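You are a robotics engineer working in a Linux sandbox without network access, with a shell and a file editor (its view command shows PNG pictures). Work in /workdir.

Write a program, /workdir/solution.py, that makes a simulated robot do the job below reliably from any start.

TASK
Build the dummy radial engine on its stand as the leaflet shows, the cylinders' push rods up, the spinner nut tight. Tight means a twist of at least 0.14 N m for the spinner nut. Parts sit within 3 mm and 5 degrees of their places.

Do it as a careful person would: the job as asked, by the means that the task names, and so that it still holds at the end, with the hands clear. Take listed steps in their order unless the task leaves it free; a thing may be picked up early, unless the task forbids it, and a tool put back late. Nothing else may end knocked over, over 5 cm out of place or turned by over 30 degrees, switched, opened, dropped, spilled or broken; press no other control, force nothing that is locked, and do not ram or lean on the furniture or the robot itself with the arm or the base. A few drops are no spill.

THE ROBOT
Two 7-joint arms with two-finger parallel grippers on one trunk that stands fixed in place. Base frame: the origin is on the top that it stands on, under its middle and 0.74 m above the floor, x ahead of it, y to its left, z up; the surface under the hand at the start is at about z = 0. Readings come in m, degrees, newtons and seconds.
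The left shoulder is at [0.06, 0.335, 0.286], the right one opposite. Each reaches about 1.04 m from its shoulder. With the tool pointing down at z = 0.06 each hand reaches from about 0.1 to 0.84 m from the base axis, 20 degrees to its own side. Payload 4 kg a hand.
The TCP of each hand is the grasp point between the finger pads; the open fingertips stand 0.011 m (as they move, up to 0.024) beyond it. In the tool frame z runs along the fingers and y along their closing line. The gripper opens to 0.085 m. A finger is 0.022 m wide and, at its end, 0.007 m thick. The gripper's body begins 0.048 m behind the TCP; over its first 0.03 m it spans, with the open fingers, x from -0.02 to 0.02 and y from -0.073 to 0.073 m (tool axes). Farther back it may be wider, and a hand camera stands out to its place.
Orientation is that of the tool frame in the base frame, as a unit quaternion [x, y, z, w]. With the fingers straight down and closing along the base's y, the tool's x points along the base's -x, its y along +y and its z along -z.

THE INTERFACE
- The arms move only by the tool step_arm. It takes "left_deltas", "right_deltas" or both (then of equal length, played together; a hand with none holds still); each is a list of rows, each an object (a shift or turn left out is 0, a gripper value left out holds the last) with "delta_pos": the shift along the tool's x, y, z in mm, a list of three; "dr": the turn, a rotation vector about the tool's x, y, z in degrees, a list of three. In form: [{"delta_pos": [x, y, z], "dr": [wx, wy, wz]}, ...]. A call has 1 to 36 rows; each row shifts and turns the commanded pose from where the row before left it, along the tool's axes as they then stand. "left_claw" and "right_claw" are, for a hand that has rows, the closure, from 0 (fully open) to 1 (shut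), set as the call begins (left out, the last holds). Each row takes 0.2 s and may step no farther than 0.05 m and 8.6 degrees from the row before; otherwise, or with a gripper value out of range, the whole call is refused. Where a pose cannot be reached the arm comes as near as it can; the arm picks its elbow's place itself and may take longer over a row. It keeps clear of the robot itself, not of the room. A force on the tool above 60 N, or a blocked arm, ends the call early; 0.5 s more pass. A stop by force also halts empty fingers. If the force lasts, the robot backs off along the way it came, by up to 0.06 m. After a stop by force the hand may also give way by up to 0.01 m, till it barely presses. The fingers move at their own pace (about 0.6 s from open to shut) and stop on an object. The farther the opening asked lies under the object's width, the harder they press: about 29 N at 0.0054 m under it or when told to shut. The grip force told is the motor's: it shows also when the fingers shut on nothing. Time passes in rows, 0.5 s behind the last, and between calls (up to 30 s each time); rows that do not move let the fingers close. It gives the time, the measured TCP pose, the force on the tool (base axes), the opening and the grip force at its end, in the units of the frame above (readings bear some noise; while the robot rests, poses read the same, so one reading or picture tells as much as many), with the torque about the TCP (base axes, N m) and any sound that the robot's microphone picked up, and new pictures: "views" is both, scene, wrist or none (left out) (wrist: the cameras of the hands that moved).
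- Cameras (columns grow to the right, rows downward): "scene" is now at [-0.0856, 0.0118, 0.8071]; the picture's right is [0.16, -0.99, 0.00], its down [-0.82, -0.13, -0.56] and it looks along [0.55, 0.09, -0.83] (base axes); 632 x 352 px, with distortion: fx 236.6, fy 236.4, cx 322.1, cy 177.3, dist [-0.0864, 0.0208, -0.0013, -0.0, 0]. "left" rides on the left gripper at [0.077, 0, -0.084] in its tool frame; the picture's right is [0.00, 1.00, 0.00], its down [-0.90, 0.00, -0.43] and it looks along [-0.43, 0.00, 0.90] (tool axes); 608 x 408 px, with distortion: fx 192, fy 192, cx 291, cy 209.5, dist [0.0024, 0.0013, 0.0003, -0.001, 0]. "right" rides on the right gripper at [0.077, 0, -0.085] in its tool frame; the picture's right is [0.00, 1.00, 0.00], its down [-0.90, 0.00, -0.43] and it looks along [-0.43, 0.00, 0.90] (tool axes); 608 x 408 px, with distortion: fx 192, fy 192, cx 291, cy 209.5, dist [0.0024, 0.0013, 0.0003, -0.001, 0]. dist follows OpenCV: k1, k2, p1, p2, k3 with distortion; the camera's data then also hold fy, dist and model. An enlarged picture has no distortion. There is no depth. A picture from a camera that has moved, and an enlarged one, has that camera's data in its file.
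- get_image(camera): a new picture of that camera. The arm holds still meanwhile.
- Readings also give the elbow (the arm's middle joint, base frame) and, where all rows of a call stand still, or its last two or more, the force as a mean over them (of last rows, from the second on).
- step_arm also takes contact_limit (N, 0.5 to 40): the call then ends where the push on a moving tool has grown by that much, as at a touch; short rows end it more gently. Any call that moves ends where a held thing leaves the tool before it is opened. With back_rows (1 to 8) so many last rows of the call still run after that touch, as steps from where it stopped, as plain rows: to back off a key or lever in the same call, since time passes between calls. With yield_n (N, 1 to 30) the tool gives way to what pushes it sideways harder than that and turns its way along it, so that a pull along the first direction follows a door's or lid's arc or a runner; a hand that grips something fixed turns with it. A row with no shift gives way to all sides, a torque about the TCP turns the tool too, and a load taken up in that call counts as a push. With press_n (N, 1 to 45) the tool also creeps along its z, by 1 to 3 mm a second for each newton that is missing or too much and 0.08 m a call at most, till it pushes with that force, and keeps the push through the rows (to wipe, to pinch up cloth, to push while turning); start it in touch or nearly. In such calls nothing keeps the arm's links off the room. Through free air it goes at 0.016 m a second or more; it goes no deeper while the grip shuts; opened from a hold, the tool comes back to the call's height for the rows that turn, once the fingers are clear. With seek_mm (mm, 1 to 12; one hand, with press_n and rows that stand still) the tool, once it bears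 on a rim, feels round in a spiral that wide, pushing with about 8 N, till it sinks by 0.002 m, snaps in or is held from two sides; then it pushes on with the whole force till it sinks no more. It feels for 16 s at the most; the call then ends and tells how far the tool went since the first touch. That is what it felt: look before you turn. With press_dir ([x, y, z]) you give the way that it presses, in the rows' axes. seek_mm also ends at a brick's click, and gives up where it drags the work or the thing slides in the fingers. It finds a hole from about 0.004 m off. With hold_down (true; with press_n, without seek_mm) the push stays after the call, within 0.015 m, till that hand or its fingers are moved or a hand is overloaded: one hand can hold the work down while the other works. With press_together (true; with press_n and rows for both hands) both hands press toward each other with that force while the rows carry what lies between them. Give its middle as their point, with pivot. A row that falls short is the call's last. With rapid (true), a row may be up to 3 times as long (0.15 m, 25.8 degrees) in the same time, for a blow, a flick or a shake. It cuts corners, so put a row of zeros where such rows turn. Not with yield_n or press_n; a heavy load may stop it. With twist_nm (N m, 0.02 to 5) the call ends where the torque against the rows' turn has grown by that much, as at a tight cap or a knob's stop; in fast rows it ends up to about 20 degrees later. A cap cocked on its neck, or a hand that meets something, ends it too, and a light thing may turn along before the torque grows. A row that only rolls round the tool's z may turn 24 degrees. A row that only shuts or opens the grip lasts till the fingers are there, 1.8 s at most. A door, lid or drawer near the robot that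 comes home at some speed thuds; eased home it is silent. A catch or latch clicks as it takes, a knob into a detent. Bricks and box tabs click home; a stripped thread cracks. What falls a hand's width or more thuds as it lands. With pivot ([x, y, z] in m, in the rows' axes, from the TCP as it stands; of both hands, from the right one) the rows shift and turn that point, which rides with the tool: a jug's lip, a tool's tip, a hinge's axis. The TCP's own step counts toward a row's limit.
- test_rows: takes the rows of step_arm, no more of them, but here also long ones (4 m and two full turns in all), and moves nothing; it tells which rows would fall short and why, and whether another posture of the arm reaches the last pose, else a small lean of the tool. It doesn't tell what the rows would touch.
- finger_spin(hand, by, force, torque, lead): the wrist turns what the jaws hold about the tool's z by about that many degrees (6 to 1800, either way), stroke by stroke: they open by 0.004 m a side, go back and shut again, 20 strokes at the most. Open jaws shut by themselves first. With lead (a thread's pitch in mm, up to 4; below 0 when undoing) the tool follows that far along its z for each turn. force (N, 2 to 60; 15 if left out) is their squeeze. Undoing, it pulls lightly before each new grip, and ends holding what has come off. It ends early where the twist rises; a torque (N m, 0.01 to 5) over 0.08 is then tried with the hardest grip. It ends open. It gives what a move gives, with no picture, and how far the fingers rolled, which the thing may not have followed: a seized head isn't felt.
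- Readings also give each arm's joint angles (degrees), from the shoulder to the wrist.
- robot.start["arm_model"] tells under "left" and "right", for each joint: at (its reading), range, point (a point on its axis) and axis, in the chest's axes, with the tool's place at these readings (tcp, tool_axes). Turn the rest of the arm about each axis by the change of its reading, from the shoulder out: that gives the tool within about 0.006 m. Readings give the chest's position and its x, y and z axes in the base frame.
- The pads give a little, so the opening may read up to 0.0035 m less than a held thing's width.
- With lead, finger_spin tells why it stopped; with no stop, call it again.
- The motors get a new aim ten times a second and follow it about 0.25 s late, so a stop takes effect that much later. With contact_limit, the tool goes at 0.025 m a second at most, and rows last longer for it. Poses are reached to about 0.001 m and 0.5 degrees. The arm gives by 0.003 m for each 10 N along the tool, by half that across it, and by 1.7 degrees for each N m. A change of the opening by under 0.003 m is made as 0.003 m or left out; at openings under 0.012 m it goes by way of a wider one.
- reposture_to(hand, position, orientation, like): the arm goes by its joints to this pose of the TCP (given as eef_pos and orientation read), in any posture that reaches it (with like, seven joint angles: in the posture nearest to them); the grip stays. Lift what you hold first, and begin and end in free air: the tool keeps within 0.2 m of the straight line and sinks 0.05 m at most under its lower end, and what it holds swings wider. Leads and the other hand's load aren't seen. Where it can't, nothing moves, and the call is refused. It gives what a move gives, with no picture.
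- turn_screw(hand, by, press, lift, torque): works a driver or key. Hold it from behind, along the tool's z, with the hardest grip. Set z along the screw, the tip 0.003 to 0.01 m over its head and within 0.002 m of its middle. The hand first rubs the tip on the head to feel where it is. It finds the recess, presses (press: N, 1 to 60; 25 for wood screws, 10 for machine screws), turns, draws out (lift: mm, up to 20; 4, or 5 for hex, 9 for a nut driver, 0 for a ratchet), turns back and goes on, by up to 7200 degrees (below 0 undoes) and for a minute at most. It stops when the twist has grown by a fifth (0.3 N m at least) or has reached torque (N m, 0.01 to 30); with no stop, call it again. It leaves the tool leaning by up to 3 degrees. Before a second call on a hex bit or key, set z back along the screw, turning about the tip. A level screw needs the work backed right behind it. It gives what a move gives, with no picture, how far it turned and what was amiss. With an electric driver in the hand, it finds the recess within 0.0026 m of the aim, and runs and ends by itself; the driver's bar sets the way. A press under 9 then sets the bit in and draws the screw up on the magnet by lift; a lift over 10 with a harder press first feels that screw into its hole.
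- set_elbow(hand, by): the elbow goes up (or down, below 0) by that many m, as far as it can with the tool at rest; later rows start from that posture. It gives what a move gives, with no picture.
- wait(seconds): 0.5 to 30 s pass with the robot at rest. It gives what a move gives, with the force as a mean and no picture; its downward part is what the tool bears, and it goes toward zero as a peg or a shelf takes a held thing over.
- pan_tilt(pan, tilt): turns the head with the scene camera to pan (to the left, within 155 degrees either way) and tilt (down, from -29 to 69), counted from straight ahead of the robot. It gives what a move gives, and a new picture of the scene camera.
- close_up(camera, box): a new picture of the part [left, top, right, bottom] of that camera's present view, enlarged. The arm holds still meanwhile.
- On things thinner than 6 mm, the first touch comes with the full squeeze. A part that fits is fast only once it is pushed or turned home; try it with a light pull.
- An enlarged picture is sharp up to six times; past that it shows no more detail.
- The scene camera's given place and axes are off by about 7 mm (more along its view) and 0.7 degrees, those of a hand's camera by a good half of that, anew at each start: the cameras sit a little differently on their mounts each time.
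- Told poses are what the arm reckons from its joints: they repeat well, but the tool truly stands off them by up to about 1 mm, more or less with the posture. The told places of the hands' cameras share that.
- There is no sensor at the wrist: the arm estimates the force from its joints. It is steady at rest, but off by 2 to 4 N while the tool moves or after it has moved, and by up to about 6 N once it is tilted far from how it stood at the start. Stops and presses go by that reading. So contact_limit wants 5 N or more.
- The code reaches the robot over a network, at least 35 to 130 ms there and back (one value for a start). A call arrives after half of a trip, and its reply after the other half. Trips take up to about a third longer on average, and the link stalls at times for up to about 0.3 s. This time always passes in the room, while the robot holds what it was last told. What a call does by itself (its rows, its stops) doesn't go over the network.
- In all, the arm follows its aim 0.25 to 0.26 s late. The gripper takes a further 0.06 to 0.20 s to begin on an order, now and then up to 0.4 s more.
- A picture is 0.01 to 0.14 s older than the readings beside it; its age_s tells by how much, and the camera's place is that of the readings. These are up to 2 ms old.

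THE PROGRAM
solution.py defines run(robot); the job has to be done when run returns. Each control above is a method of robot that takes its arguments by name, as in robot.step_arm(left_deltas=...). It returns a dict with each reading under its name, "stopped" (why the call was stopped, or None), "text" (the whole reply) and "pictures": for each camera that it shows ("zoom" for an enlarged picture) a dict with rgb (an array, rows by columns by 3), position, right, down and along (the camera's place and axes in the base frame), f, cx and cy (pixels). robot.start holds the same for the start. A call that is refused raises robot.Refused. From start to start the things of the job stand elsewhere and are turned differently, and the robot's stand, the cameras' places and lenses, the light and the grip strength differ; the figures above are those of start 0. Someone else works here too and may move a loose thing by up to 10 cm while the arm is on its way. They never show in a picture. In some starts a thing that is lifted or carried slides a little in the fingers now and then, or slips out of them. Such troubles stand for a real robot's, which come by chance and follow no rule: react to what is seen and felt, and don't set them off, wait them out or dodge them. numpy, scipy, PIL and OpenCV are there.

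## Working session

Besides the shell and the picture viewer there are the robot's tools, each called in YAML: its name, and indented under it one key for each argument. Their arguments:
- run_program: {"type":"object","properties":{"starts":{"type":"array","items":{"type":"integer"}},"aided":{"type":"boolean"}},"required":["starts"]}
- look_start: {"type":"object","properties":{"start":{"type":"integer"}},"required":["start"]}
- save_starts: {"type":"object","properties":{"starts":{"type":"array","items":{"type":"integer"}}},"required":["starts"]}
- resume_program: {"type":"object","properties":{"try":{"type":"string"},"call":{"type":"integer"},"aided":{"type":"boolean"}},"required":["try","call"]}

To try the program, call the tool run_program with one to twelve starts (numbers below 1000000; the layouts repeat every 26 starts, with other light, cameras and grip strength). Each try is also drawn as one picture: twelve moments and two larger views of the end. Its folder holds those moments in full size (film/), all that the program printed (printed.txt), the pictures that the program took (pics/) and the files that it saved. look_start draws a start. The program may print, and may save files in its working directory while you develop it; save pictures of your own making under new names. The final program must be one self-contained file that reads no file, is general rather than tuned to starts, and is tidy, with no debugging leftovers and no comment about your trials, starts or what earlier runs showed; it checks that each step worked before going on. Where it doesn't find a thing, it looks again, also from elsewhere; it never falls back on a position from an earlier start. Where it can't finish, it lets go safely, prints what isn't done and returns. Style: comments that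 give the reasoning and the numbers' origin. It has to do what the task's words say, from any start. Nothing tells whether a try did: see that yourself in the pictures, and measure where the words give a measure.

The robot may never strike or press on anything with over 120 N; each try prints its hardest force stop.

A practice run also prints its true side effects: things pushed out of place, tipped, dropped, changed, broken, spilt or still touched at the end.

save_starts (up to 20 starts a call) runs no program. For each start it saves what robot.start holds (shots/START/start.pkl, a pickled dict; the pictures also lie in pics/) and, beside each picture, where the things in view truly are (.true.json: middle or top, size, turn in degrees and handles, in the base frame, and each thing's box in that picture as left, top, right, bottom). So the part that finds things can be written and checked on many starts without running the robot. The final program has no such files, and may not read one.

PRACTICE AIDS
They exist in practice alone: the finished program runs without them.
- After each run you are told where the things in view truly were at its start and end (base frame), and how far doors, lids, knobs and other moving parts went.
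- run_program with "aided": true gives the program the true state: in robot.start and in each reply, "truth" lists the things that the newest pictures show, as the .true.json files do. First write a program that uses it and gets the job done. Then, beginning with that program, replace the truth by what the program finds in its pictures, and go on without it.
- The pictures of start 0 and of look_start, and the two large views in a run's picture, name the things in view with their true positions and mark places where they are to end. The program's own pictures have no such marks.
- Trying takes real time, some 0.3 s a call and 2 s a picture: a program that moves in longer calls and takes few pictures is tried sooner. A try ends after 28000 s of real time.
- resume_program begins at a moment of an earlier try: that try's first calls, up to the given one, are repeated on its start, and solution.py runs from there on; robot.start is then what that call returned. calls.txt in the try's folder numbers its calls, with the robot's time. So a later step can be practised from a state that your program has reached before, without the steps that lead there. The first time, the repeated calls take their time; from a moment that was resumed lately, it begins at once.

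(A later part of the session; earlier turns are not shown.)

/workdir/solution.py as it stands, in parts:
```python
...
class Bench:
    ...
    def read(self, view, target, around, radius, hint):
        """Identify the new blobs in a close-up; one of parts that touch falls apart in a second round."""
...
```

```bash
cd /workdir && cat src/d_arm.py
```

```text
# ---------------------------------------------------------------- the arms

class Chain:
    """An arm's kinematics from the robot's own model, for many postures (radians) at once."""

    def __init__(self, model, chest):
        self.axes = np.array(model['axis']) / norm(model['axis'], axis=1)[:, None]
        self.points = np.array(model['point']) + chest
        turn = Rotation.from_matrix(np.transpose(model['tool_axes']))
        self.tool = frame(np.add(model['tcp'], chest), turn.as_matrix())
        self.low, self.high = np.radians(model['range']).T
        self.low[5] = 6 * DEG           # the wrist stays bent one way: the robot refuses to go to a straight one
        # Restate the model for all readings zero: the arm then stands upright, its axes along z and y.
        self.tool, self.points, self.axes = (v[0] for v in self.forward(-np.radians([model['at']])))

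    def forward(self, postures):
        """The tool's poses, and a point and the direction of each joint's axis."""
        moved, points, axes = np.tile(np.eye(4), (len(postures), 1, 1)), [], []
        for point, axis, angles in zip(self.points, self.axes, postures.T):
            points.append(moved[:, :3, :3] @ point + moved[:, :3, 3])
            axes.append(moved[:, :3, :3] @ axis)
            moved[:, :3, :3] = moved[:, :3, :3] @ Rotation.from_rotvec(np.outer(angles, axis)).as_matrix()
            moved[:, :3, 3] = points[-1] - moved[:, :3, :3] @ point
        return moved @ self.tool, np.stack(points, 1), np.stack(axes, 1)

    def settle(self, postures, poses, rounds=3):
        """The least change of the joints that puts the tool at the poses, as step_arm makes it."""
        for _ in range(rounds):
            tools, points, axes = self.forward(postures)
            miss = np.hstack([poses[..., :3, 3] - tools[:, :3, 3],
                              Rotation.from_matrix(poses[..., :3, :3] @ tools[:, :3, :3].mT).as_rotvec()])
            slopes = np.concatenate([np.cross(axes, tools[:, None, :3, 3] - points), axes], 2)
            change = slopes @ np.linalg.solve(slopes.mT @ slopes + 1e-5 * np.eye(6), miss[..., None])
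            postures = postures + np.clip(change[..., 0], -0.5, 0.5)
        return postures, np.abs(miss).max(1) < 2 * MM

    def postures(self, pose):
        """Postures for a pose: the elbow all round its circle, shoulder and wrist both ways."""
        shoulder, elbow, wrist = self.points[[1, 3, 5]]
        upper, fore = norm(elbow - shoulder), norm(wrist - elbow)
        span = apply(pose @ inv(self.tool), wrist) - shoulder
        cosine = (span @ span - upper ** 2 - fore ** 2) / (2 * upper * fore)
        if abs(cosine) >= 1:
            return np.empty((0, 7))
        bend = Rotation.from_euler('y', np.arccos(cosine))
        aimed = Rotation.align_vectors([span], [upper * UP + bend.apply(fore * UP)])[0]
        swings = Rotation.from_rotvec(np.outer(np.arange(0, 360, 12) * DEG, span / norm(span))) * aimed
        wrists = (swings * bend).inv() * Rotation.from_matrix((pose @ inv(self.tool))[:3, :3])
        ways = [(euler, euler * [1, -1, 1] + [np.pi, 0, np.pi])
                for euler in (swings.as_euler('ZYZ'), wrists.as_euler('ZYZ'))]
        angles = np.vstack([np.column_stack([a, np.full(len(a), np.arccos(cosine)), b])
                            for a in ways[0] for b in ways[1]]) * self.axes.sum(1).round()
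        return self.settle((angles + np.pi) % (2 * np.pi) - np.pi, pose, rounds=2)[0]


# Spheres around the links: (first joint, last joint, share of the way between them, radius).
LINK_BALLS = np.array([(1, 3, share, 0.075) for share in (0.4, 0.6, 0.8, 1)]
                      + [(3, 5, share, 0.06) for share in (0.25, 0.5, 0.75, 1)])
# Spheres around the wrist, the gripper's body and the camera: x, y, z in the tool frame and radius.
HAND_BALLS = np.array([(0, 0, -0.25, 0.055), (0, 0, -0.19, 0.055), (0, 0, -0.13, 0.05),
                       (0, 0.035, -0.075, 0.04), (0, -0.035, -0.075, 0.04),
                       (0.075, 0.03, -0.1, 0.03), (0.075, -0.03, -0.1, 0.03)])
FINGER_BALLS = np.array([(0, 0.026, 0, 0.026), (0, -0.026, 0, 0.026)])      # for any opening

# The camera leans 25.5 degrees toward the fingers, and its rows run along their closing line.
CAMERA_TURN = about('y', -25.5) @ about('z', 90)

ON_EDGE = 13 * MM           # the discs are 4 to 12 mm thick, and no proper grip is that narrow


class Arm:
    """One arm with its gripper and camera."""

    def __init__(self, cell, side):
        self.cell, self.side = cell, side
        self.chain = Chain(cell.reading['arm_model'][side], cell.reading['chest position'])
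        self.level = 0.0                # the table's height by this arm's readings; poses here are free of it
        self.aim = self.pose            # as last commanded: the arm scatters around this, not around its reading
        self.lens = cell.reading['pictures'][side]
        self.mount = frame(apply(inv(self.pose), self.lens['position'])) @ CAMERA_TURN     # as told, in the tool frame
        self.offset = np.zeros(3)       # from the pictures' reckoning of places to that of the readings
        self.correction = np.eye(4)     # from the camera's told pose to its true one
        self.load = None                # the kind of the part in the fingers
        self.held = None                # its pose in the tool frame
        self.plan = None                # and the plan by which it was taken
        self.random = np.random.default_rng(0)

    @property
    def pose(self):
        turn = Rotation.from_quat(self.cell.reading[self.side + '_orientation'])
        return frame(self.cell.reading[self.side + '_eef_pos'] - self.level * UP, turn.as_matrix())

    @property
    def posture(self):
        return np.radians(self.cell.reading[self.side + '_joint angles'])

    @property
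    def opening(self):
        return self.cell.reading[self.side + '_gripper_width']

    @property
    def force(self):
        return np.array(self.cell.reading[self.side + '_ft_force'])

    @property
    def squeezes(self):
        return self.cell.reading[self.side + '_gripper_force'] > 3

    # ---- planning

    def balls(self, postures):
        """Centres and radii of spheres around the arm; those of fingers and load come last."""
        tools, joints, _ = self.chain.forward(postures)
        first, last = (joints[:, LINK_BALLS[:, k].astype(int)] for k in (0, 1))
        riders = [*HAND_BALLS, *FINGER_BALLS]
        if self.load:
            riders += [(*apply(self.held, centre), radius) for centre, radius in self.load.balls]
        riders = np.array(riders)
        centres = [first + LINK_BALLS[:, 2:3] * (last - first),
                   riders[:, :3] @ tools[:, :3, :3].mT + tools[:, None, :3, 3]]
        return np.concatenate(centres, 1), np.r_[LINK_BALLS[:, 3], riders[:, 3]]

    @cached_property
    def parked(self):
        """Upper arm upright and forearm level, pointing as far from the other arm as the wall allows."""
        postures = np.radians([[inward, 0, 0, 90, 0, 20, 0] for inward in range(-30, 91, 15)])
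        centres, radii = self.balls(postures)
        from_elbow_on = (self.cell.room.gap(centres) - radii)[:, len(LINK_BALLS) // 2:]
        return postures[np.argmax(np.minimum(from_elbow_on.min(1), 0.02))]

    def room_to_spare(self, postures, at_work=False, now=False):
        """Each sphere's and joint's margin, with the other arm parked or as it is now.

        At work the hand may come down among the parts, and the planner checks the fingers more exactly.
        """
        centres, radii = self.balls(postures)
        gaps = self.cell.room.gap(centres)
        links, rigid = len(LINK_BALLS), len(LINK_BALLS) + len(HAND_BALLS)
        among_parts = self.cell.room.gap_over_parts(centres)
        if at_work:
            among_parts[:, links + 2:] = centres[:, links + 2:, 2] - 0.005
            among_parts[:, rigid:] = gaps[:, rigid:] = 1
        gaps = np.minimum(gaps, among_parts)
        for arm in self.cell.arms:
            foot = arm.chain.points[1]
            column = off_segment(centres, foot * [1, 1, 0], foot) - 0.07
            if arm is self:             # the upper arm cannot hit its own column, the hand can hit both
                column[:, :links // 2] = 1
                elbows = centres[:, None, links // 2 - 1]
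                column[:, links:] = np.minimum(column[:, links:], off_segment(centres[:, links:], foot, elbows) - 0.07)
            else:                       # the robot itself refuses to come much closer than 20 mm
                theirs, sizes = arm.balls((arm.posture if now else arm.parked)[None])
                column = np.minimum(column, (norm(centres[:, :, None] - theirs, axis=3) - sizes).min(2) - 0.02)
            gaps = np.minimum(gaps, column)
        limits = np.minimum(postures - self.chain.low, self.chain.high - postures) - 4 * DEG
        return np.hstack([gaps - radii, limits])

    def follow(self, starts, poses, slack=0.0):
        """The postures from which straight moves lead through the poses, and each one's least margin."""
        postures, least = starts, np.full(len(starts), 0.06)
        for pose in [step for a, b in zip(poses, poses[1:]) for step in between(a, b, 0.03, 8)]:
            if len(postures):
                postures, reached = self.chain.settle(postures, pose)
                least = np.minimum(least, self.room_to_spare(postures, at_work=True).min(1))
                least = np.minimum(least, (postures[:, 3] - 12 * DEG) / 4)      # a straight elbow stalls
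                good = reached & (least > -slack)
                starts, postures, least = starts[good], postures[good], least[good]
        return starts, least

    def postures_for(self, poses):
        """Postures in free air at the first pose that suit all the poses, best first."""
        starts = self.chain.postures(poses[0])
        if len(starts):
            starts = starts[self.room_to_spare(starts).min(1) > 0]
        starts, least = self.follow(starts, [poses[0], *poses])
        elbow_height = self.chain.forward(starts)[1][:, 3, 2] if len(starts) else 0
        cost = norm((starts - self.posture) * [1, 1, 1, 1, 0.7, 1, 0.4], axis=1) - 10 * least - 2 * elbow_height
        return starts[np.argsort(cost)]

    def is_near(self, pose):
        return norm((pose - self.aim)[:3, 3]) < 0.025 and heading_change(pose, self.aim) < 17

    def can_glide(self, poses):
        """The arm gets into a planned posture only nearly, hence the slack."""
        log('glide margin', self.follow(self.posture[None], [self.aim, *poses], 1)[1].round(3))  # DEV
        return len(self.follow(self.posture[None], [self.aim, *poses], slack=0.012)[0]) > 0

    def route(self, goals, roundabout=False):
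        """Postures that lead to one of the goals: straight, or by way of two that are raised and varied."""
        start, room = self.posture, self.cell.room
        allowed = np.minimum(self.room_to_spare(start[None], now=True) - 2 * MM, 0)

        def free(a, b):
            line = np.vstack([start, goal, np.linspace(a, b, 2 + int(np.abs(b - a).max() / (2.5 * DEG)))])
            if (self.room_to_spare(line, now=True) < allowed).any():
                return False
            places, (centres, radii) = self.chain.forward(line)[0][:, :3, 3], self.balls(line)
            # A load stays over the table if it can, in case it slips.
            if self.load and attempt < 300 and room.inside_table(places).min() < 0:
                return False
            # The lightest graze turns the propeller, so from either end on the headroom is to grow to 20 mm.
            headroom = (room.gap_over_parts(centres) - radii).min(1)
            wanted = (headroom[:2, None] + norm(places - places[:2, None], axis=2) / 5).min(0)
            return attempt >= 600 or (headroom + 2 * MM > np.minimum(wanted, 0.02)).all()

        for attempt in range(60 * roundabout, 1200):
            spread = attempt % 300 / 300
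            goal = goals[min(int(self.random.exponential(15 * spread)), len(goals) - 1)]
            if not roundabout and free(start, goal):
                return [start, goal]
            ends = np.array([start, goal])
            raised = self.chain.forward(ends)[0]
            raised[:, 2, 3] += self.random.uniform(0.03, min(0.1 + 3 * spread, 0.35), 2)
            a, b = self.chain.settle(ends, raised)[0] + self.random.normal(0, 0.6 * spread, (2, 7))
            for path in ([start, a, goal], [start, b, goal], [start, a, b, goal]):
                if all(free(*leg) for leg in zip(path, path[1:])):
                    return path
        raise Setback(f'the {self.side} arm finds no free way')

    # ---- moving

    def travel(self, poses):
        """Go through the air to the first pose, in a posture that suits all of them."""
        goals = self.postures_for(poses)
        if not len(goals):
            raise Setback(f'the {self.side} arm cannot reach')
        self.travel_to(goals)

    def travel_any(self, ways):
        """Go to the first pose of that way which needs the least turn of the hand and is in reach; gives the way."""
        ways = sorted(ways, key=lambda way: heading_change(way[0], self.aim))
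        way = next((way for way in ways if len(self.postures_for(way))), ways[0])
        self.travel(way)
        return way

    def travel_to(self, goals):
        """The robot may refuse a leg for reasons of its own; then another route is tried from where the arm is."""
        for attempt in range(4):
            path = self.route(goals, roundabout=attempt > 0)
            with suppress(Refusal):
                for start, end in zip(path, path[1:]):
                    self._leg(start, end)
                return
        raise Setback(f'the robot refuses to move its {self.side} arm there')

    def park(self):
        goal = np.r_[self.parked[:6], np.clip(self.posture[6], -2.8, 2.8)]
        if np.abs(goal - self.posture).max() > 10 * DEG:
            self.travel_to([goal])

    def _leg(self, start, end):
        """reposture_to goes straight in the joints only while the tool stays near the straight line."""
        tools = self.chain.forward(np.linspace(start, end, 15))[0]
        way = tools[:, :3, 3]
        if off_segment(way, way[0], way[-1]).max() < 0.14 and way[:, 2].min() > min(way[[0, -1], 2]) - 0.03:
            try:
                self.command('reposture_to', shift(z=-self.level) @ tools[-1], hand=self.side,
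                             position=way[-1].tolist(), like=np.degrees(end).tolist(),
                             orientation=Rotation.from_matrix(tools[-1, :3, :3]).as_quat().tolist())
                return
            except Refusal:
                if np.abs(end - start).max() < 30 * DEG:
                    raise
        self._leg(start, (start + end) / 2)
        self._leg((start + end) / 2, end)

    def glide(self, pose, stride=0.02, **options):
        """Move the tool straight; tells whether it got there (False after a touch with contact_limit)."""
        poses = [self.aim] + between(self.aim, pose, stride, 6)
        for first in range(0, len(poses) - 1, 36):
            piece = poses[first:first + 37]
            steps = [step_of(inv(a) @ b) for a, b in zip(piece, piece[1:])]
            rows = [{'delta_pos': (s[:3] / MM).tolist(), 'dr': (s[3:] / DEG).tolist()} for s in steps]
            if not self.command('step_arm', piece[-1], **{self.side + '_deltas': rows}, **options):
                return False
        return True

    def command(self, tool, aim, **arguments):
        """Make a move toward an aim (None if the robot feels its own way); False if it ended early."""
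        before, reply = self.opening, self.cell.call(tool, **arguments)
        short = reply['stopped'] is None and 'out of reach' in reply['text']
        self.aim = self.pose if aim is None or reply['stopped'] or short else aim
        if self.load and (self.opening < 1 * MM or 'left the tool' in str(reply['stopped'])):
            lost, self.load = self.load, None
            raise Slip(lost, self.aim[:3, 3])
        if self.load and self.opening < ON_EDGE < before:
            raise Setback(f'the {self.load.name} has tipped on edge in the fingers')
        if short:
            raise Shortfall(f'the {self.side} arm is at the end of its reach')
        if reply['stopped'] and aim is not None and 'contact_limit' not in arguments:
            raise Setback(f'the {self.side} arm was stopped: {reply["stopped"]}')
        return reply['stopped'] is None

    def rise(self, height):
        self.glide(shift(z=height) @ self.aim)

    def press_down(self, rows, force, **options):
        down = (self.aim[:3, :3].T @ -UP).tolist()
        self.command('step_arm', None, **{self.side + '_deltas': rows}, press_n=force, press_dir=down, **options)

    def set_fingers(self, opening):
        """One still row lasts till the fingers are there."""
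        self.cell.call('step_arm', **{self.side + '_deltas': [{'delta_pos': [0, 0, 0]}],
                                      self.side + '_claw': float(np.clip(1 - opening / 0.085, 0, 1))})

    # ---- looking

    def look(self, point=None, width=None):
        """The camera's whole view, or a close-up this wide around a point."""
        picture = self.cell.picture(self.side, self.lens, self.pose @ self.mount @ self.correction, point, width)
        view = View(picture, self.offset, self.correction)
        view.tool = frame(self.offset) @ view.told @ inv(self.mount)     # steadier than the tool's own reading
        view.screens = [(hand_shape(self.opening, camera=False), view.tool)]
        log_bias(self, view)  # DEV
        return view

    def pose_to_see(self, point, distance, turn, lean=0.0):
        """The tool pose that has a point in the middle of the picture; lean 0 is fingers down."""
        pose = about('z', turn) @ FINGERS_DOWN @ about('y', lean)
        return frame(point - apply(pose @ self.mount, [0, 0, distance])) @ pose

    def calibrate(self, engine, guess):
        """Find the camera's place on its mount from views all round the engine; gives the stand's pose."""
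        middle = guess[:3, 3] + 0.02 * UP
        poses = [self.pose_to_see(middle, distance, turn, lean) for turn in range(0, 360, 30)
                 for lean, distance in ((0, 0.25), (-22, 0.33), (30, 0.3))]
        poses = [pose for pose in poses if len(self.postures_for([pose]))]
        marks = lathe((92, 0), (33, 24.5), (0, 96), sides=6)
        chosen, seen, readings = [], [], []
        while poses and len(seen) < 6 and len(chosen) < 12:
            # The more the views differ, the better they tell the camera's offset from the stand's.
            novelty = [min(heading_change(pose, other) for other in chosen) if chosen
                       else -heading_change(pose, self.pose) for pose in poses]
            chosen.append(poses.pop(int(np.argmax(novelty))))
            try:
                self.travel(chosen[-1:])
            except Setback:
                continue
            view = self.look(middle, 0.32)
            # The stand repeats every 51 degrees, and the camera may sit some 20 mm off along its view.
            tries = [frame(depth * view.pose[:3, 2]) @ guess @ about('z', turn) for depth in np.linspace(-0.02, 0.02, 7)
                     for turn in ([0] if seen else range(-24, 25, 4))]
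            fits = [view.refine(engine, pose, (8, 8, 8, 0.7, 0.7, 3), reaches=(8, 6, 4, 3, 3))
                    for _, pose in view.search(engine, tries, 0.035)]
            pose, share = max(fits, key=lambda fit: fit[1], default=(None, 0))
            log_share(share)  # DEV
            if share > 0.7:         # a right fit reaches 0.8 and more, a wrong turn about 0.5
                guess = frame(np.r_[pose[:2, 3], PLATE_HEIGHT]) @ about('z', heading(pose[:3, 0]))
                seen.append((view, view.project(apply(pose, marks))))
                readings.append(self.pose)
        if len(seen) < 3:
            raise Setback(f'the {self.side} camera cannot make out the stand')
        # The told places of camera and tool differ by the mount, which turns with the hand, and by a level offset.
        slopes = np.vstack([np.hstack([tool[:3, :3], -np.eye(3, 2)]) for tool in readings])
        gaps = np.concatenate([(view.told - tool)[:3, 3] for (view, _), tool in zip(seen, readings)])
        mount, offset = np.split(np.r_[np.linalg.lstsq(slopes, gaps)[0], 0], 2)
        self.mount = frame(mount) @ CAMERA_TURN

        def misfit(step):
            errors = []
            for view, pixels in seen:
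                view.pose = frame(offset) @ view.told @ nudge(step[:6])
                errors.append((view.project(apply(guess @ nudge(step[6:]), marks)) - pixels).ravel())
            return np.r_[np.concatenate(errors) / 2, step / leeway]

        # A mount is off by some 5 mm (twice that along its view) and 0.5 degrees; the stand is level and on the table.
        leeway = np.array([5, 5, 10, 0.5, 0.5, 0.5, 30, 30, 1, 0.1, 0.1, 5]) * np.tile(np.repeat([MM, DEG], 3), 2)
        solved = least_squares(misfit, np.zeros(12), x_scale=leeway, loss='soft_l1')
        stand = guess @ nudge(solved.x[6:])
        above = stand[2, 3] - PLATE_HEIGHT
        self.correction, self.offset, self.level = nudge(solved.x[:6]), offset - above * UP, self.level + above
        self.aim = shift(z=-above) @ self.aim
        log('calibrated', self.side, SHARES, (offset / MM).round(2), (mount / MM).round(2), fmt(self.correction), fmt(stand), np.std(solved.fun[:-12] * 2).round(2))  # DEV
        return frame(stand[:3, 3] - above * UP) @ about('z', heading(stand[:3, 0]))
```

```bash
cd /workdir && cp solution.py tmp/final_052.py && rm -rf tmp/src_052 && cp -r src tmp/src_052 && python -c "import ast;ast.parse(open('solution.py').read())" && tail -5 solution.py
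```

```text
        print('The engine is built and its nut is tight.')
    except Exception as trouble:        # whatever it is, the hands must still be emptied
        left = ', '.join(kind.name for kind in STEPS[len(job.bench.fitted):]) or 'nothing'
        print(f'Not finished: {trouble}. Still to be fitted: {left}.')
    job.withdraw()
```

run_program:
  starts: [402,403,404,405,406,407,408,409,410,411,412,413]

```text
start 402: the program ran to its end; ended at 1184 s after 570 calls; force stops 0; side effects: none; picture: runs/052_start402/film.png
truly, at the start (base frame, m): finned cylinder middle [0.263, -0.409, 0.015], turned 163.0 degrees; finned cylinder middle [0.154, -0.384, 0.015], turned 172.0 degrees; finned cylinder middle [0.316, -0.319, 0.015], turned 94.0 degrees; finned cylinder middle [0.19, -0.132, 0.015], turned 2.0 degrees; finned cylinder middle [0.16, -0.239, 0.015], turned -41.0 degrees; finned cylinder middle [0.32, -0.119, 0.015], turned 55.0 degrees; finned cylinder middle [0.245, -0.315, 0.015], turned 48.0 degrees; crankcase cover middle [0.835, -0.28, 0.015], turned -49.0 degrees; ignition ring middle [0.635, -0.253, 0.005], turned 25.0 degrees; drive hub middle [0.434, -0.088, 0.006], turned 73.0 degrees; wooden propeller middle [0.519, -0.382, 0.006], turned 10.0 degrees; propeller washer middle [0.722, -0.335, 0.016], turned 2.0 degrees; spinner nut middle [0.373, -0.289, 0.013], turned 88.0 degrees; leaflet middle [0.511, 0.076, 0.133], turned -9.0 degrees
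truly, at the end (base frame, m): finned cylinder middle [0.393, -0.221, 0.059], turned -167.0 degrees; finned cylinder middle [0.425, -0.26, 0.059], turned -115.0 degrees; finned cylinder middle [0.404, -0.171, 0.059], turned 142.0 degrees; finned cylinder middle [0.507, -0.22, 0.059], turned -13.0 degrees; finned cylinder middle [0.475, -0.26, 0.059], turned -64.0 degrees; finned cylinder middle [0.496, -0.171, 0.059], turned 38.0 degrees; finned cylinder middle [0.45, -0.149, 0.059], turned 90.0 degrees; crankcase cover middle [0.45, -0.207, 0.083], turned -47.0 degrees; ignition ring middle [0.45, -0.207, 0.087], turned 29.0 degrees; drive hub middle [0.45, -0.207, 0.104], turned 50.0 degrees; wooden propeller middle [0.45, -0.207, 0.116], turned 1.0 degrees; propeller washer middle [0.45, -0.208, 0.124], turned 22.0 degrees; spinner nut middle [0.45, -0.207, 0.143], turned 114.0 degrees
Setback: the fingers missed the cylinder.
The engine is built and its nut is tight.

start 403: the program ran to its end; ended at 1022 s after 476 calls; force stops 0; side effects: none; picture: runs/052_start403/film.png
truly, at the start (base frame, m): finned cylinder middle [0.39, -0.32, 0.015], turned -7.0 degrees; finned cylinder middle [0.193, -0.113, 0.015], turned -163.0 degrees; finned cylinder middle [0.158, -0.362, 0.015], turned -120.0 degrees; finned cylinder middle [0.042, -0.185, 0.015], turned -73.0 degrees; finned cylinder middle [0.338, -0.394, 0.015], turned -170.0 degrees; finned cylinder middle [0.323, -0.223, 0.015], turned 78.0 degrees; finned cylinder middle [0.124, -0.245, 0.015], turned -116.0 degrees; crankcase cover middle [0.658, -0.161, 0.015], turned -149.0 degrees; ignition ring middle [0.898, -0.38, 0.005], turned -106.0 degrees; drive hub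 middle [0.246, -0.282, 0.006], turned 111.0 degrees; wooden propeller middle [0.644, -0.392, 0.006], turned -2.0 degrees; propeller washer middle [0.615, -0.322, 0.016], turned -10.0 degrees; spinner nut middle [0.796, -0.121, 0.013], turned 153.0 degrees; leaflet middle [0.533, 0.075, 0.133], turned -18.0 degrees
truly, at the end (base frame, m): finned cylinder middle [0.507, -0.22, 0.059], turned -13.0 degrees; finned cylinder middle [0.393, -0.22, 0.059], turned -167.0 degrees; finned cylinder middle [0.495, -0.171, 0.059], turned 38.0 degrees; finned cylinder middle [0.475, -0.259, 0.059], turned -65.0 degrees; finned cylinder middle [0.404, -0.171, 0.059], turned 141.0 degrees; finned cylinder middle [0.45, -0.148, 0.059], turned 90.0 degrees; finned cylinder middle [0.424, -0.26, 0.059], turned -116.0 degrees; crankcase cover middle [0.45, -0.207, 0.083], turned -149.0 degrees; ignition ring middle [0.45, -0.206, 0.087], turned -107.0 degrees; drive hub middle [0.45, -0.207, 0.104], turned 112.0 degrees; wooden propeller middle [0.45, -0.207, 0.116], turned 1.0 degrees; propeller washer middle [0.45, -0.207, 0.124], turned -8.0 degrees; spinner nut middle [0.45, -0.207, 0.143], turned 106.0 degrees
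The engine is built and its nut is tight.

start 404: the program ran to its end; ended at 953 s after 417 calls; force stops 0; side effects: none; picture: runs/052_start404/film.png
truly, at the start (base frame, m): finned cylinder middle [0.665, 0.181, 0.015], turned 166.0 degrees; finned cylinder middle [0.681, 0.358, 0.015], turned 24.0 degrees; finned cylinder middle [0.548, 0.221, 0.015], turned 133.0 degrees; finned cylinder middle [0.48, 0.306, 0.015], turned 81.0 degrees; finned cylinder middle [0.573, 0.115, 0.015], turned -122.0 degrees; finned cylinder middle [0.716, -0.078, 0.015], turned 130.0 degrees; finned cylinder middle [0.793, 0.287, 0.015], turned 101.0 degrees; crankcase cover middle [0.043, 0.179, 0.015], turned -172.0 degrees; ignition ring middle [0.19, 0.216, 0.005], turned 103.0 degrees; drive hub middle [0.547, 0.32, 0.006], turned 126.0 degrees; wooden propeller middle [0.332, 0.333, 0.006], turned -12.0 degrees; propeller washer middle [0.151, 0.138, 0.016], turned 159.0 degrees; spinner nut middle [0.289, 0.156, 0.013], turned -66.0 degrees; leaflet middle [0.389, -0.122, 0.133], turned 174.0 degrees
truly, at the end (base frame, m): finned cylinder middle [0.343, 0.17, 0.059], turned 168.0 degrees; finned cylinder middle [0.457, 0.17, 0.059], turned 13.0 degrees; finned cylinder middle [0.375, 0.21, 0.059], turned 115.0 degrees; finned cylinder middle [0.425, 0.21, 0.059], turned 65.0 degrees; finned cylinder middle [0.355, 0.121, 0.059], turned -141.0 degrees; finned cylinder middle [0.4, 0.099, 0.059], turned -90.0 degrees; finned cylinder middle [0.445, 0.121, 0.059], turned -39.0 degrees; crankcase cover middle [0.4, 0.157, 0.083], turned -172.0 degrees; ignition ring middle [0.4, 0.157, 0.087], turned 103.0 degrees; drive hub middle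 [0.4, 0.157, 0.104], turned 127.0 degrees; wooden propeller middle [0.4, 0.157, 0.116], turned 1.0 degrees; propeller washer middle [0.4, 0.157, 0.124], turned 155.0 degrees; spinner nut middle [0.4, 0.157, 0.143], turned -165.0 degrees
Setback: the fingers missed the cylinder.
The engine is built and its nut is tight.

start 405: the program ran to its end; ended at 822 s after 373 calls; force stops 0; side effects: none; picture: runs/052_start405/film.png
truly, at the start (base frame, m): finned cylinder middle [0.597, 0.201, 0.015], turned -112.0 degrees; finned cylinder middle [0.64, 0.13, 0.015], turned 11.0 degrees; finned cylinder middle [0.46, 0.395, 0.015], turned 161.0 degrees; finned cylinder middle [0.616, 0.414, 0.015], turned -156.0 degrees; finned cylinder middle [0.814, 0.287, 0.015], turned 68.0 degrees; finned cylinder middle [0.742, 0.212, 0.015], turned -120.0 degrees; finned cylinder middle [0.658, 0.321, 0.015], turned -91.0 degrees; crankcase cover middle [0.131, 0.14, 0.015], turned 32.0 degrees; ignition ring middle [0.265, 0.074, 0.005], turned -60.0 degrees; drive hub middle [0.285, 0.263, 0.006], turned -87.0 degrees; wooden propeller middle [0.494, 0.305, 0.006], turned 1.0 degrees; propeller washer middle [0.327, 0.338, 0.016], turned -144.0 degrees; spinner nut middle [0.183, 0.392, 0.013], turned 92.0 degrees; leaflet middle [0.548, -0.025, 0.133], turned -179.0 degrees
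truly, at the end (base frame, m): finned cylinder middle [0.496, 0.17, 0.059], turned -38.0 degrees; finned cylinder middle [0.507, 0.22, 0.059], turned 13.0 degrees; finned cylinder middle [0.425, 0.259, 0.059], turned 116.0 degrees; finned cylinder middle [0.393, 0.22, 0.059], turned 167.0 degrees; finned cylinder middle [0.475, 0.26, 0.059], turned 65.0 degrees; finned cylinder middle [0.404, 0.171, 0.059], turned -142.0 degrees; finned cylinder middle [0.45, 0.148, 0.059], turned -90.0 degrees; crankcase cover middle [0.45, 0.207, 0.083], turned 32.0 degrees; ignition ring middle [0.45, 0.208, 0.087], turned -60.0 degrees; drive hub middle [0.45, 0.207, 0.104], turned -86.0 degrees; wooden propeller middle [0.45, 0.207, 0.116], turned 1.0 degrees; propeller washer middle [0.45, 0.207, 0.124], turned -149.0 degrees; spinner nut middle [0.45, 0.207, 0.143], turned 123.0 degrees
The engine is built and its nut is tight.

start 406: the program ran to its end; ended at 1030 s after 451 calls; force stops 0; side effects: none; picture: runs/052_start406/film.png
truly, at the start (base frame, m): finned cylinder middle [0.686, 0.154, 0.015], turned 74.0 degrees; finned cylinder middle [0.573, 0.264, 0.015], turned -14.0 degrees; finned cylinder middle [0.521, 0.057, 0.015], turned 21.0 degrees; finned cylinder middle [0.76, 0.115, 0.015], turned -76.0 degrees; finned cylinder middle [0.609, 0.06, 0.015], turned 167.0 degrees; finned cylinder middle [0.915, 0.3, 0.015], turned 26.0 degrees; finned cylinder middle [0.757, 0.234, 0.015], turned 83.0 degrees; crankcase cover middle [0.218, 0.082, 0.015], turned 159.0 degrees; ignition ring middle [0.329, 0.048, 0.005], turned 32.0 degrees; drive hub middle [0.056, 0.235, 0.006], turned 139.0 degrees; wooden propeller middle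 [0.495, 0.334, 0.006], turned -12.0 degrees; propeller washer middle [0.207, 0.318, 0.016], turned 176.0 degrees; spinner nut middle [0.3, 0.182, 0.013], turned -88.0 degrees; leaflet middle [0.525, -0.128, 0.133], turned 175.0 degrees; washer peg middle [0.207, 0.318, 0.011], turned 176.0 degrees
truly, at the end (base frame, m): finned cylinder middle [0.476, 0.21, 0.059], turned 64.0 degrees; finned cylinder middle [0.496, 0.12, 0.059], turned -39.0 degrees; finned cylinder middle [0.507, 0.17, 0.059], turned 13.0 degrees; finned cylinder middle [0.45, 0.098, 0.059], turned -90.0 degrees; finned cylinder middle [0.393, 0.17, 0.059], turned 167.0 degrees; finned cylinder middle [0.404, 0.121, 0.059], turned -142.0 degrees; finned cylinder middle [0.425, 0.21, 0.059], turned 115.0 degrees; crankcase cover middle [0.45, 0.157, 0.083], turned 160.0 degrees; ignition ring middle [0.451, 0.157, 0.087], turned 32.0 degrees; drive hub middle [0.45, 0.157, 0.104], turned 137.0 degrees; wooden propeller middle [0.45, 0.157, 0.116], turned 0.0 degrees; spinner nut middle [0.45, 0.157, 0.143], turned -162.0 degrees
The engine is built and its nut is tight.

start 407: the program ran to its end; ended at 911 s after 435 calls; force stops 0; side effects: none; picture: runs/052_start407/film.png
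truly, at the start (base frame, m): finned cylinder middle [0.495, -0.312, 0.015], turned 92.0 degrees; finned cylinder middle [0.312, -0.256, 0.015], turned -56.0 degrees; finned cylinder middle [0.179, -0.3, 0.015], turned -131.0 degrees; finned cylinder middle [0.112, -0.061, 0.015], turned -143.0 degrees; finned cylinder middle [0.177, -0.367, 0.015], turned 7.0 degrees; finned cylinder middle [0.14, -0.14, 0.015], turned -92.0 degrees; finned cylinder middle [0.248, -0.165, 0.015], turned 105.0 degrees; crankcase cover middle [0.756, -0.411, 0.015], turned -33.0 degrees; ignition ring middle [0.634, -0.247, 0.005], turned -2.0 degrees; drive hub middle [0.529, -0.091, 0.006], turned 128.0 degrees; wooden propeller middle [0.495, -0.401, 0.006], turned 8.0 degrees; propeller washer middle [0.75, -0.273, 0.016], turned -9.0 degrees; spinner nut middle [0.789, -0.148, 0.013], turned -101.0 degrees; leaflet middle [0.421, 0.059, 0.133], turned 5.0 degrees
truly, at the end (base frame, m): finned cylinder middle [0.45, -0.149, 0.059], turned 90.0 degrees; finned cylinder middle [0.506, -0.22, 0.059], turned -13.0 degrees; finned cylinder middle [0.475, -0.26, 0.059], turned -64.0 degrees; finned cylinder middle [0.393, -0.22, 0.059], turned -167.0 degrees; finned cylinder middle [0.495, -0.171, 0.059], turned 39.0 degrees; finned cylinder middle [0.425, -0.259, 0.059], turned -116.0 degrees; finned cylinder middle [0.405, -0.171, 0.059], turned 141.0 degrees; crankcase cover middle [0.45, -0.207, 0.083], turned -33.0 degrees; ignition ring middle [0.45, -0.207, 0.087], turned -2.0 degrees; drive hub middle [0.45, -0.207, 0.104], turned 128.0 degrees; wooden propeller middle [0.45, -0.207, 0.116], turned 1.0 degrees; propeller washer middle [0.45, -0.207, 0.124], turned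 -14.0 degrees; spinner nut middle [0.45, -0.207, 0.143], turned 121.0 degrees
Setback: the fingers missed the cylinder.
The engine is built and its nut is tight.

start 408: the program ran to its end; ended at 904 s after 427 calls; force stops 0; side effects: none; picture: runs/052_start408/film.png
truly, at the start (base frame, m): finned cylinder middle [0.486, 0.425, 0.015], turned 31.0 degrees; finned cylinder middle [0.759, 0.134, 0.015], turned 166.0 degrees; finned cylinder middle [0.697, 0.25, 0.015], turned 143.0 degrees; finned cylinder middle [0.649, 0.171, 0.015], turned -158.0 degrees; finned cylinder middle [0.702, 0.372, 0.015], turned -131.0 degrees; finned cylinder middle [0.849, 0.288, 0.015], turned -71.0 degrees; finned cylinder middle [0.787, 0.277, 0.015], turned -71.0 degrees; crankcase cover middle [0.302, 0.188, 0.015], turned 136.0 degrees; ignition ring middle [0.23, 0.04, 0.005], turned -1.0 degrees; drive hub middle [0.569, 0.2, 0.006], turned 162.0 degrees; wooden propeller middle [0.464, 0.323, 0.006], turned -15.0 degrees; propeller washer middle [0.277, 0.357, 0.016], turned -158.0 degrees; spinner nut middle [0.21, 0.399, 0.013], turned -11.0 degrees; leaflet middle [0.501, -0.074, 0.133], turned -173.0 degrees; washer peg middle [0.277, 0.357, 0.011], turned -158.0 degrees
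truly, at the end (base frame, m): finned cylinder middle [0.507, 0.22, 0.059], turned 13.0 degrees; finned cylinder middle [0.424, 0.26, 0.059], turned 115.0 degrees; finned cylinder middle [0.393, 0.22, 0.059], turned 167.0 degrees; finned cylinder middle [0.404, 0.17, 0.059], turned -141.0 degrees; finned cylinder middle [0.45, 0.148, 0.059], turned -90.0 degrees; finned cylinder middle [0.475, 0.259, 0.059], turned 65.0 degrees; finned cylinder middle [0.495, 0.171, 0.059], turned -38.0 degrees; crankcase cover middle [0.45, 0.207, 0.083], turned 136.0 degrees; ignition ring middle [0.449, 0.207, 0.087], turned -2.0 degrees; drive hub middle [0.45, 0.207, 0.104], turned 161.0 degrees; wooden propeller middle [0.45, 0.207, 0.116], turned 1.0 degrees; propeller washer middle [0.45, 0.207, 0.124], turned -159.0 degrees; spinner nut middle [0.45, 0.207, 0.143], turned 121.0 degrees
The engine is built and its nut is tight.

start 409: the program ran to its end; ended at 1074 s after 512 calls; force stops 0; side effects: none; picture: runs/052_start409/film.png
truly, at the start (base frame, m): finned cylinder middle [0.355, -0.283, 0.015], turned -17.0 degrees; finned cylinder middle [0.154, -0.265, 0.015], turned -141.0 degrees; finned cylinder middle [0.071, -0.101, 0.015], turned -156.0 degrees; finned cylinder middle [0.24, -0.083, 0.015], turned 162.0 degrees; finned cylinder middle [0.243, -0.162, 0.015], turned 111.0 degrees; finned cylinder middle [0.259, -0.382, 0.015], turned 94.0 degrees; finned cylinder middle [0.15, -0.183, 0.015], turned 106.0 degrees; crankcase cover middle [0.843, -0.33, 0.015], turned -172.0 degrees; ignition ring middle [0.794, -0.096, 0.005], turned -177.0 degrees; drive hub middle [0.744, -0.363, 0.006], turned 96.0 degrees; wooden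 propeller middle [0.467, -0.356, 0.006], turned -179.0 degrees; propeller washer middle [0.644, -0.396, 0.016], turned -35.0 degrees; spinner nut middle [0.672, -0.128, 0.013], turned 22.0 degrees; leaflet middle [0.445, 0.084, 0.133], turned 9.0 degrees; washer peg middle [0.644, -0.396, 0.011], turned -35.0 degrees
truly, at the end (base frame, m): finned cylinder middle [0.507, -0.22, 0.059], turned -13.0 degrees; finned cylinder middle [0.425, -0.26, 0.059], turned -116.0 degrees; finned cylinder middle [0.475, -0.259, 0.059], turned -64.0 degrees; finned cylinder middle [0.404, -0.171, 0.059], turned 141.0 degrees; finned cylinder middle [0.45, -0.149, 0.059], turned 90.0 degrees; finned cylinder middle [0.496, -0.171, 0.059], turned 38.0 degrees; finned cylinder middle [0.393, -0.22, 0.059], turned -167.0 degrees; crankcase cover middle [0.45, -0.207, 0.083], turned -171.0 degrees; ignition ring middle [0.45, -0.207, 0.087], turned -177.0 degrees; drive hub middle [0.45, -0.207, 0.104], turned 108.0 degrees; wooden propeller middle [0.45, -0.207, 0.116], turned 0.0 degrees; propeller washer middle [0.45, -0.207, 0.124], turned 140.0 degrees; spinner nut middle [0.45, -0.207, 0.143], turned -73.0 degrees
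Setback: the spinner nut slipped out.
The engine is built and its nut is tight.

start 410: the program ran to its end; ended at 1010 s after 479 calls; force stops 0; side effects: none; picture: runs/052_start410/film.png
truly, at the start (base frame, m): finned cylinder middle [0.21, -0.041, 0.015], turned 153.0 degrees; finned cylinder middle [-0.026, -0.197, 0.015], turned -94.0 degrees; finned cylinder middle [0.255, -0.174, 0.015], turned 91.0 degrees; finned cylinder middle [0.103, -0.166, 0.015], turned -178.0 degrees; finned cylinder middle [0.255, -0.318, 0.015], turned 158.0 degrees; finned cylinder middle [0.367, -0.297, 0.015], turned -30.0 degrees; finned cylinder middle [0.179, -0.247, 0.015], turned 112.0 degrees; crankcase cover middle [0.584, -0.101, 0.015], turned -8.0 degrees; ignition ring middle [0.785, -0.232, 0.005], turned -127.0 degrees; drive hub middle [0.586, -0.176, 0.006], turned 65.0 degrees; wooden propeller middle [0.438, -0.365, 0.006], turned 0.0 degrees; propeller washer middle [0.678, -0.261, 0.016], turned -25.0 degrees; spinner nut middle [0.713, -0.085, 0.013], turned -46.0 degrees; leaflet middle [0.499, 0.109, 0.133], turned -14.0 degrees
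truly, at the end (base frame, m): finned cylinder middle [0.354, -0.12, 0.059], turned 141.0 degrees; finned cylinder middle [0.425, -0.21, 0.059], turned -64.0 degrees; finned cylinder middle [0.4, -0.098, 0.059], turned 90.0 degrees; finned cylinder middle [0.375, -0.209, 0.059], turned -116.0 degrees; finned cylinder middle [0.343, -0.17, 0.059], turned -167.0 degrees; finned cylinder middle [0.456, -0.17, 0.059], turned -13.0 degrees; finned cylinder middle [0.445, -0.121, 0.059], turned 38.0 degrees; crankcase cover middle [0.4, -0.157, 0.083], turned -8.0 degrees; ignition ring middle [0.399, -0.157, 0.087], turned -118.0 degrees; drive hub middle [0.4, -0.157, 0.104], turned 67.0 degrees; wooden propeller middle [0.4, -0.157, 0.116], turned 0.0 degrees; propeller washer middle [0.4, -0.157, 0.124], turned -24.0 degrees; spinner nut middle [0.4, -0.157, 0.143], turned -71.0 degrees
Setback: the ignition ring slipped out.
Setback: the fingers missed the ignition ring.
Setback: the fingers missed the ignition ring.
The engine is built and its nut is tight.

start 411: the program ran to its end; ended at 897 s after 398 calls; force stops 0; side effects: none; picture: runs/052_start411/film.png
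truly, at the start (base frame, m): finned cylinder middle [0.64, 0.302, 0.015], turned 53.0 degrees; finned cylinder middle [0.733, 0.102, 0.015], turned 171.0 degrees; finned cylinder middle [0.743, 0.38, 0.015], turned -34.0 degrees; finned cylinder middle [0.849, 0.397, 0.015], turned -114.0 degrees; finned cylinder middle [0.752, 0.279, 0.015], turned -113.0 degrees; finned cylinder middle [0.647, 0.207, 0.015], turned 1.0 degrees; finned cylinder middle [0.563, 0.294, 0.015], turned -139.0 degrees; crankcase cover middle [0.221, 0.18, 0.015], turned 162.0 degrees; ignition ring middle [0.321, 0.372, 0.005], turned -19.0 degrees; drive hub middle [0.112, 0.264, 0.006], turned 74.0 degrees; wooden propeller middle [0.479, 0.396, 0.006], turned 156.0 degrees; propeller washer middle [0.172, 0.313, 0.016], turned 171.0 degrees; spinner nut middle [0.19, 0.41, 0.013], turned 90.0 degrees; leaflet middle [0.56, -0.07, 0.133], turned -171.0 degrees
truly, at the end (base frame, m): finned cylinder middle [0.475, 0.259, 0.059], turned 64.0 degrees; finned cylinder middle [0.393, 0.22, 0.059], turned 167.0 degrees; finned cylinder middle [0.496, 0.171, 0.059], turned -38.0 degrees; finned cylinder middle [0.424, 0.259, 0.059], turned 116.0 degrees; finned cylinder middle [0.45, 0.148, 0.059], turned -90.0 degrees; finned cylinder middle [0.507, 0.22, 0.059], turned 13.0 degrees; finned cylinder middle [0.405, 0.171, 0.059], turned -141.0 degrees; crankcase cover middle [0.45, 0.207, 0.083], turned 162.0 degrees; ignition ring middle [0.45, 0.207, 0.087], turned -19.0 degrees; drive hub middle [0.45, 0.207, 0.104], turned 74.0 degrees; wooden propeller middle [0.45, 0.207, 0.116], turned -179.0 degrees; propeller washer middle [0.45, 0.207, 0.124], turned 172.0 degrees; spinner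 nut middle [0.45, 0.207, 0.143], turned 31.0 degrees
The engine is built and its nut is tight.

start 412: the program ran to its end; ended at 884 s after 403 calls; force stops 0; side effects: none; picture: runs/052_start412/film.png
truly, at the start (base frame, m): finned cylinder middle [0.462, 0.363, 0.015], turned -49.0 degrees; finned cylinder middle [0.516, 0.277, 0.015], turned 17.0 degrees; finned cylinder middle [0.763, 0.204, 0.015], turned 145.0 degrees; finned cylinder middle [0.552, 0.086, 0.015], turned -109.0 degrees; finned cylinder middle [0.621, 0.162, 0.015], turned -129.0 degrees; finned cylinder middle [0.458, 0.05, 0.015], turned 12.0 degrees; finned cylinder middle [0.633, 0.066, 0.015], turned 128.0 degrees; crankcase cover middle [0.13, 0.108, 0.015], turned 173.0 degrees; ignition ring middle [0.104, 0.237, 0.005], turned -8.0 degrees; drive hub middle [0.222, 0.14, 0.006], turned 70.0 degrees; wooden propeller middle [0.232, 0.34, 0.006], turned -13.0 degrees; propeller washer middle [0.19, 0.227, 0.016], turned 147.0 degrees; spinner nut middle [0.275, 0.078, 0.013], turned 40.0 degrees; leaflet middle [0.49, -0.093, 0.133], turned -178.0 degrees
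truly, at the end (base frame, m): finned cylinder middle [0.446, 0.12, 0.059], turned -39.0 degrees; finned cylinder middle [0.425, 0.209, 0.059], turned 64.0 degrees; finned cylinder middle [0.343, 0.17, 0.059], turned 167.0 degrees; finned cylinder middle [0.4, 0.099, 0.059], turned -90.0 degrees; finned cylinder middle [0.355, 0.121, 0.059], turned -141.0 degrees; finned cylinder middle [0.457, 0.17, 0.059], turned 13.0 degrees; finned cylinder middle [0.375, 0.209, 0.059], turned 116.0 degrees; crankcase cover middle [0.4, 0.157, 0.083], turned 174.0 degrees; ignition ring middle [0.4, 0.157, 0.087], turned -12.0 degrees; drive hub middle [0.4, 0.157, 0.104], turned 82.0 degrees; wooden propeller middle [0.4, 0.157, 0.116], turned 0.0 degrees; propeller washer middle [0.4, 0.157, 0.124], turned 135.0 degrees; spinner nut middle [0.4, 0.157, 0.143], turned -42.0 degrees
Setback: the fingers missed the cylinder.
The engine is built and its nut is tight.

start 413: the program ran to its end; ended at 951 s after 430 calls; force stops 0; side effects: none; picture: runs/052_start413/film.png
truly, at the start (base frame, m): finned cylinder middle [0.677, -0.006, 0.015], turned -113.0 degrees; finned cylinder middle [0.7, 0.079, 0.015], turned -175.0 degrees; finned cylinder middle [0.663, 0.2, 0.015], turned 31.0 degrees; finned cylinder middle [0.755, 0.182, 0.015], turned -36.0 degrees; finned cylinder middle [0.724, 0.342, 0.015], turned -50.0 degrees; finned cylinder middle [0.611, 0.091, 0.015], turned 150.0 degrees; finned cylinder middle [0.522, 0.209, 0.015], turned 109.0 degrees; crankcase cover middle [0.215, 0.071, 0.015], turned -170.0 degrees; ignition ring middle [-0.054, 0.3, 0.005], turned -49.0 degrees; drive hub middle [0.407, 0.047, 0.006], turned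 95.0 degrees; wooden propeller middle [0.434, 0.331, 0.006], turned 169.0 degrees; propeller washer middle [0.253, 0.285, 0.016], turned 153.0 degrees; spinner nut middle [0.269, 0.158, 0.013], turned 108.0 degrees; leaflet middle [0.378, -0.13, 0.133], turned 178.0 degrees; washer peg middle [0.253, 0.285, 0.011], turned 153.0 degrees
truly, at the end (base frame, m): finned cylinder middle [0.354, 0.12, 0.059], turned -141.0 degrees; finned cylinder middle [0.343, 0.17, 0.059], turned 167.0 degrees; finned cylinder middle [0.457, 0.17, 0.059], turned 13.0 degrees; finned cylinder middle [0.446, 0.12, 0.059], turned -38.0 degrees; finned cylinder middle [0.4, 0.098, 0.059], turned -90.0 degrees; finned cylinder middle [0.375, 0.21, 0.059], turned 116.0 degrees; finned cylinder middle [0.426, 0.21, 0.059], turned 64.0 degrees; crankcase cover middle [0.4, 0.157, 0.083], turned -170.0 degrees; ignition ring middle [0.401, 0.157, 0.087], turned -49.0 degrees; drive hub middle [0.4, 0.157, 0.104], turned 93.0 degrees; wooden propeller middle [0.4, 0.157, 0.116], turned -179.0 degrees; propeller washer middle [0.4, 0.157, 0.124], turned 150.0 degrees; spinner nut middle [0.4, 0.157, 0.143], turned -70.0 degrees
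The engine is built and its nut is tight.
```

```bash
cd /workdir && python endpics.py 052 && cat endpics.py
```

```text
import sys, glob, cv2, numpy as np
ims = []
for r in sorted(glob.glob(f'runs/{sys.argv[1]}_start*')):
    f = sorted(glob.glob(r + '/pics/*zoom*.png'), key=lambda p: int(p.split('/')[-1].split('_')[0]))[-1]
    im = cv2.resize(cv2.imread(f), (450, 302)); cv2.putText(im, r[-3:], (5, 20), 0, .7, (0, 255, 255), 2); ims.append(im)
while len(ims) % 3: ims.append(0 * ims[0])
cv2.imwrite('tmp/m.png', np.vstack([np.hstack(ims[i:i + 3]) for i in range(0, len(ims), 3)]))
```

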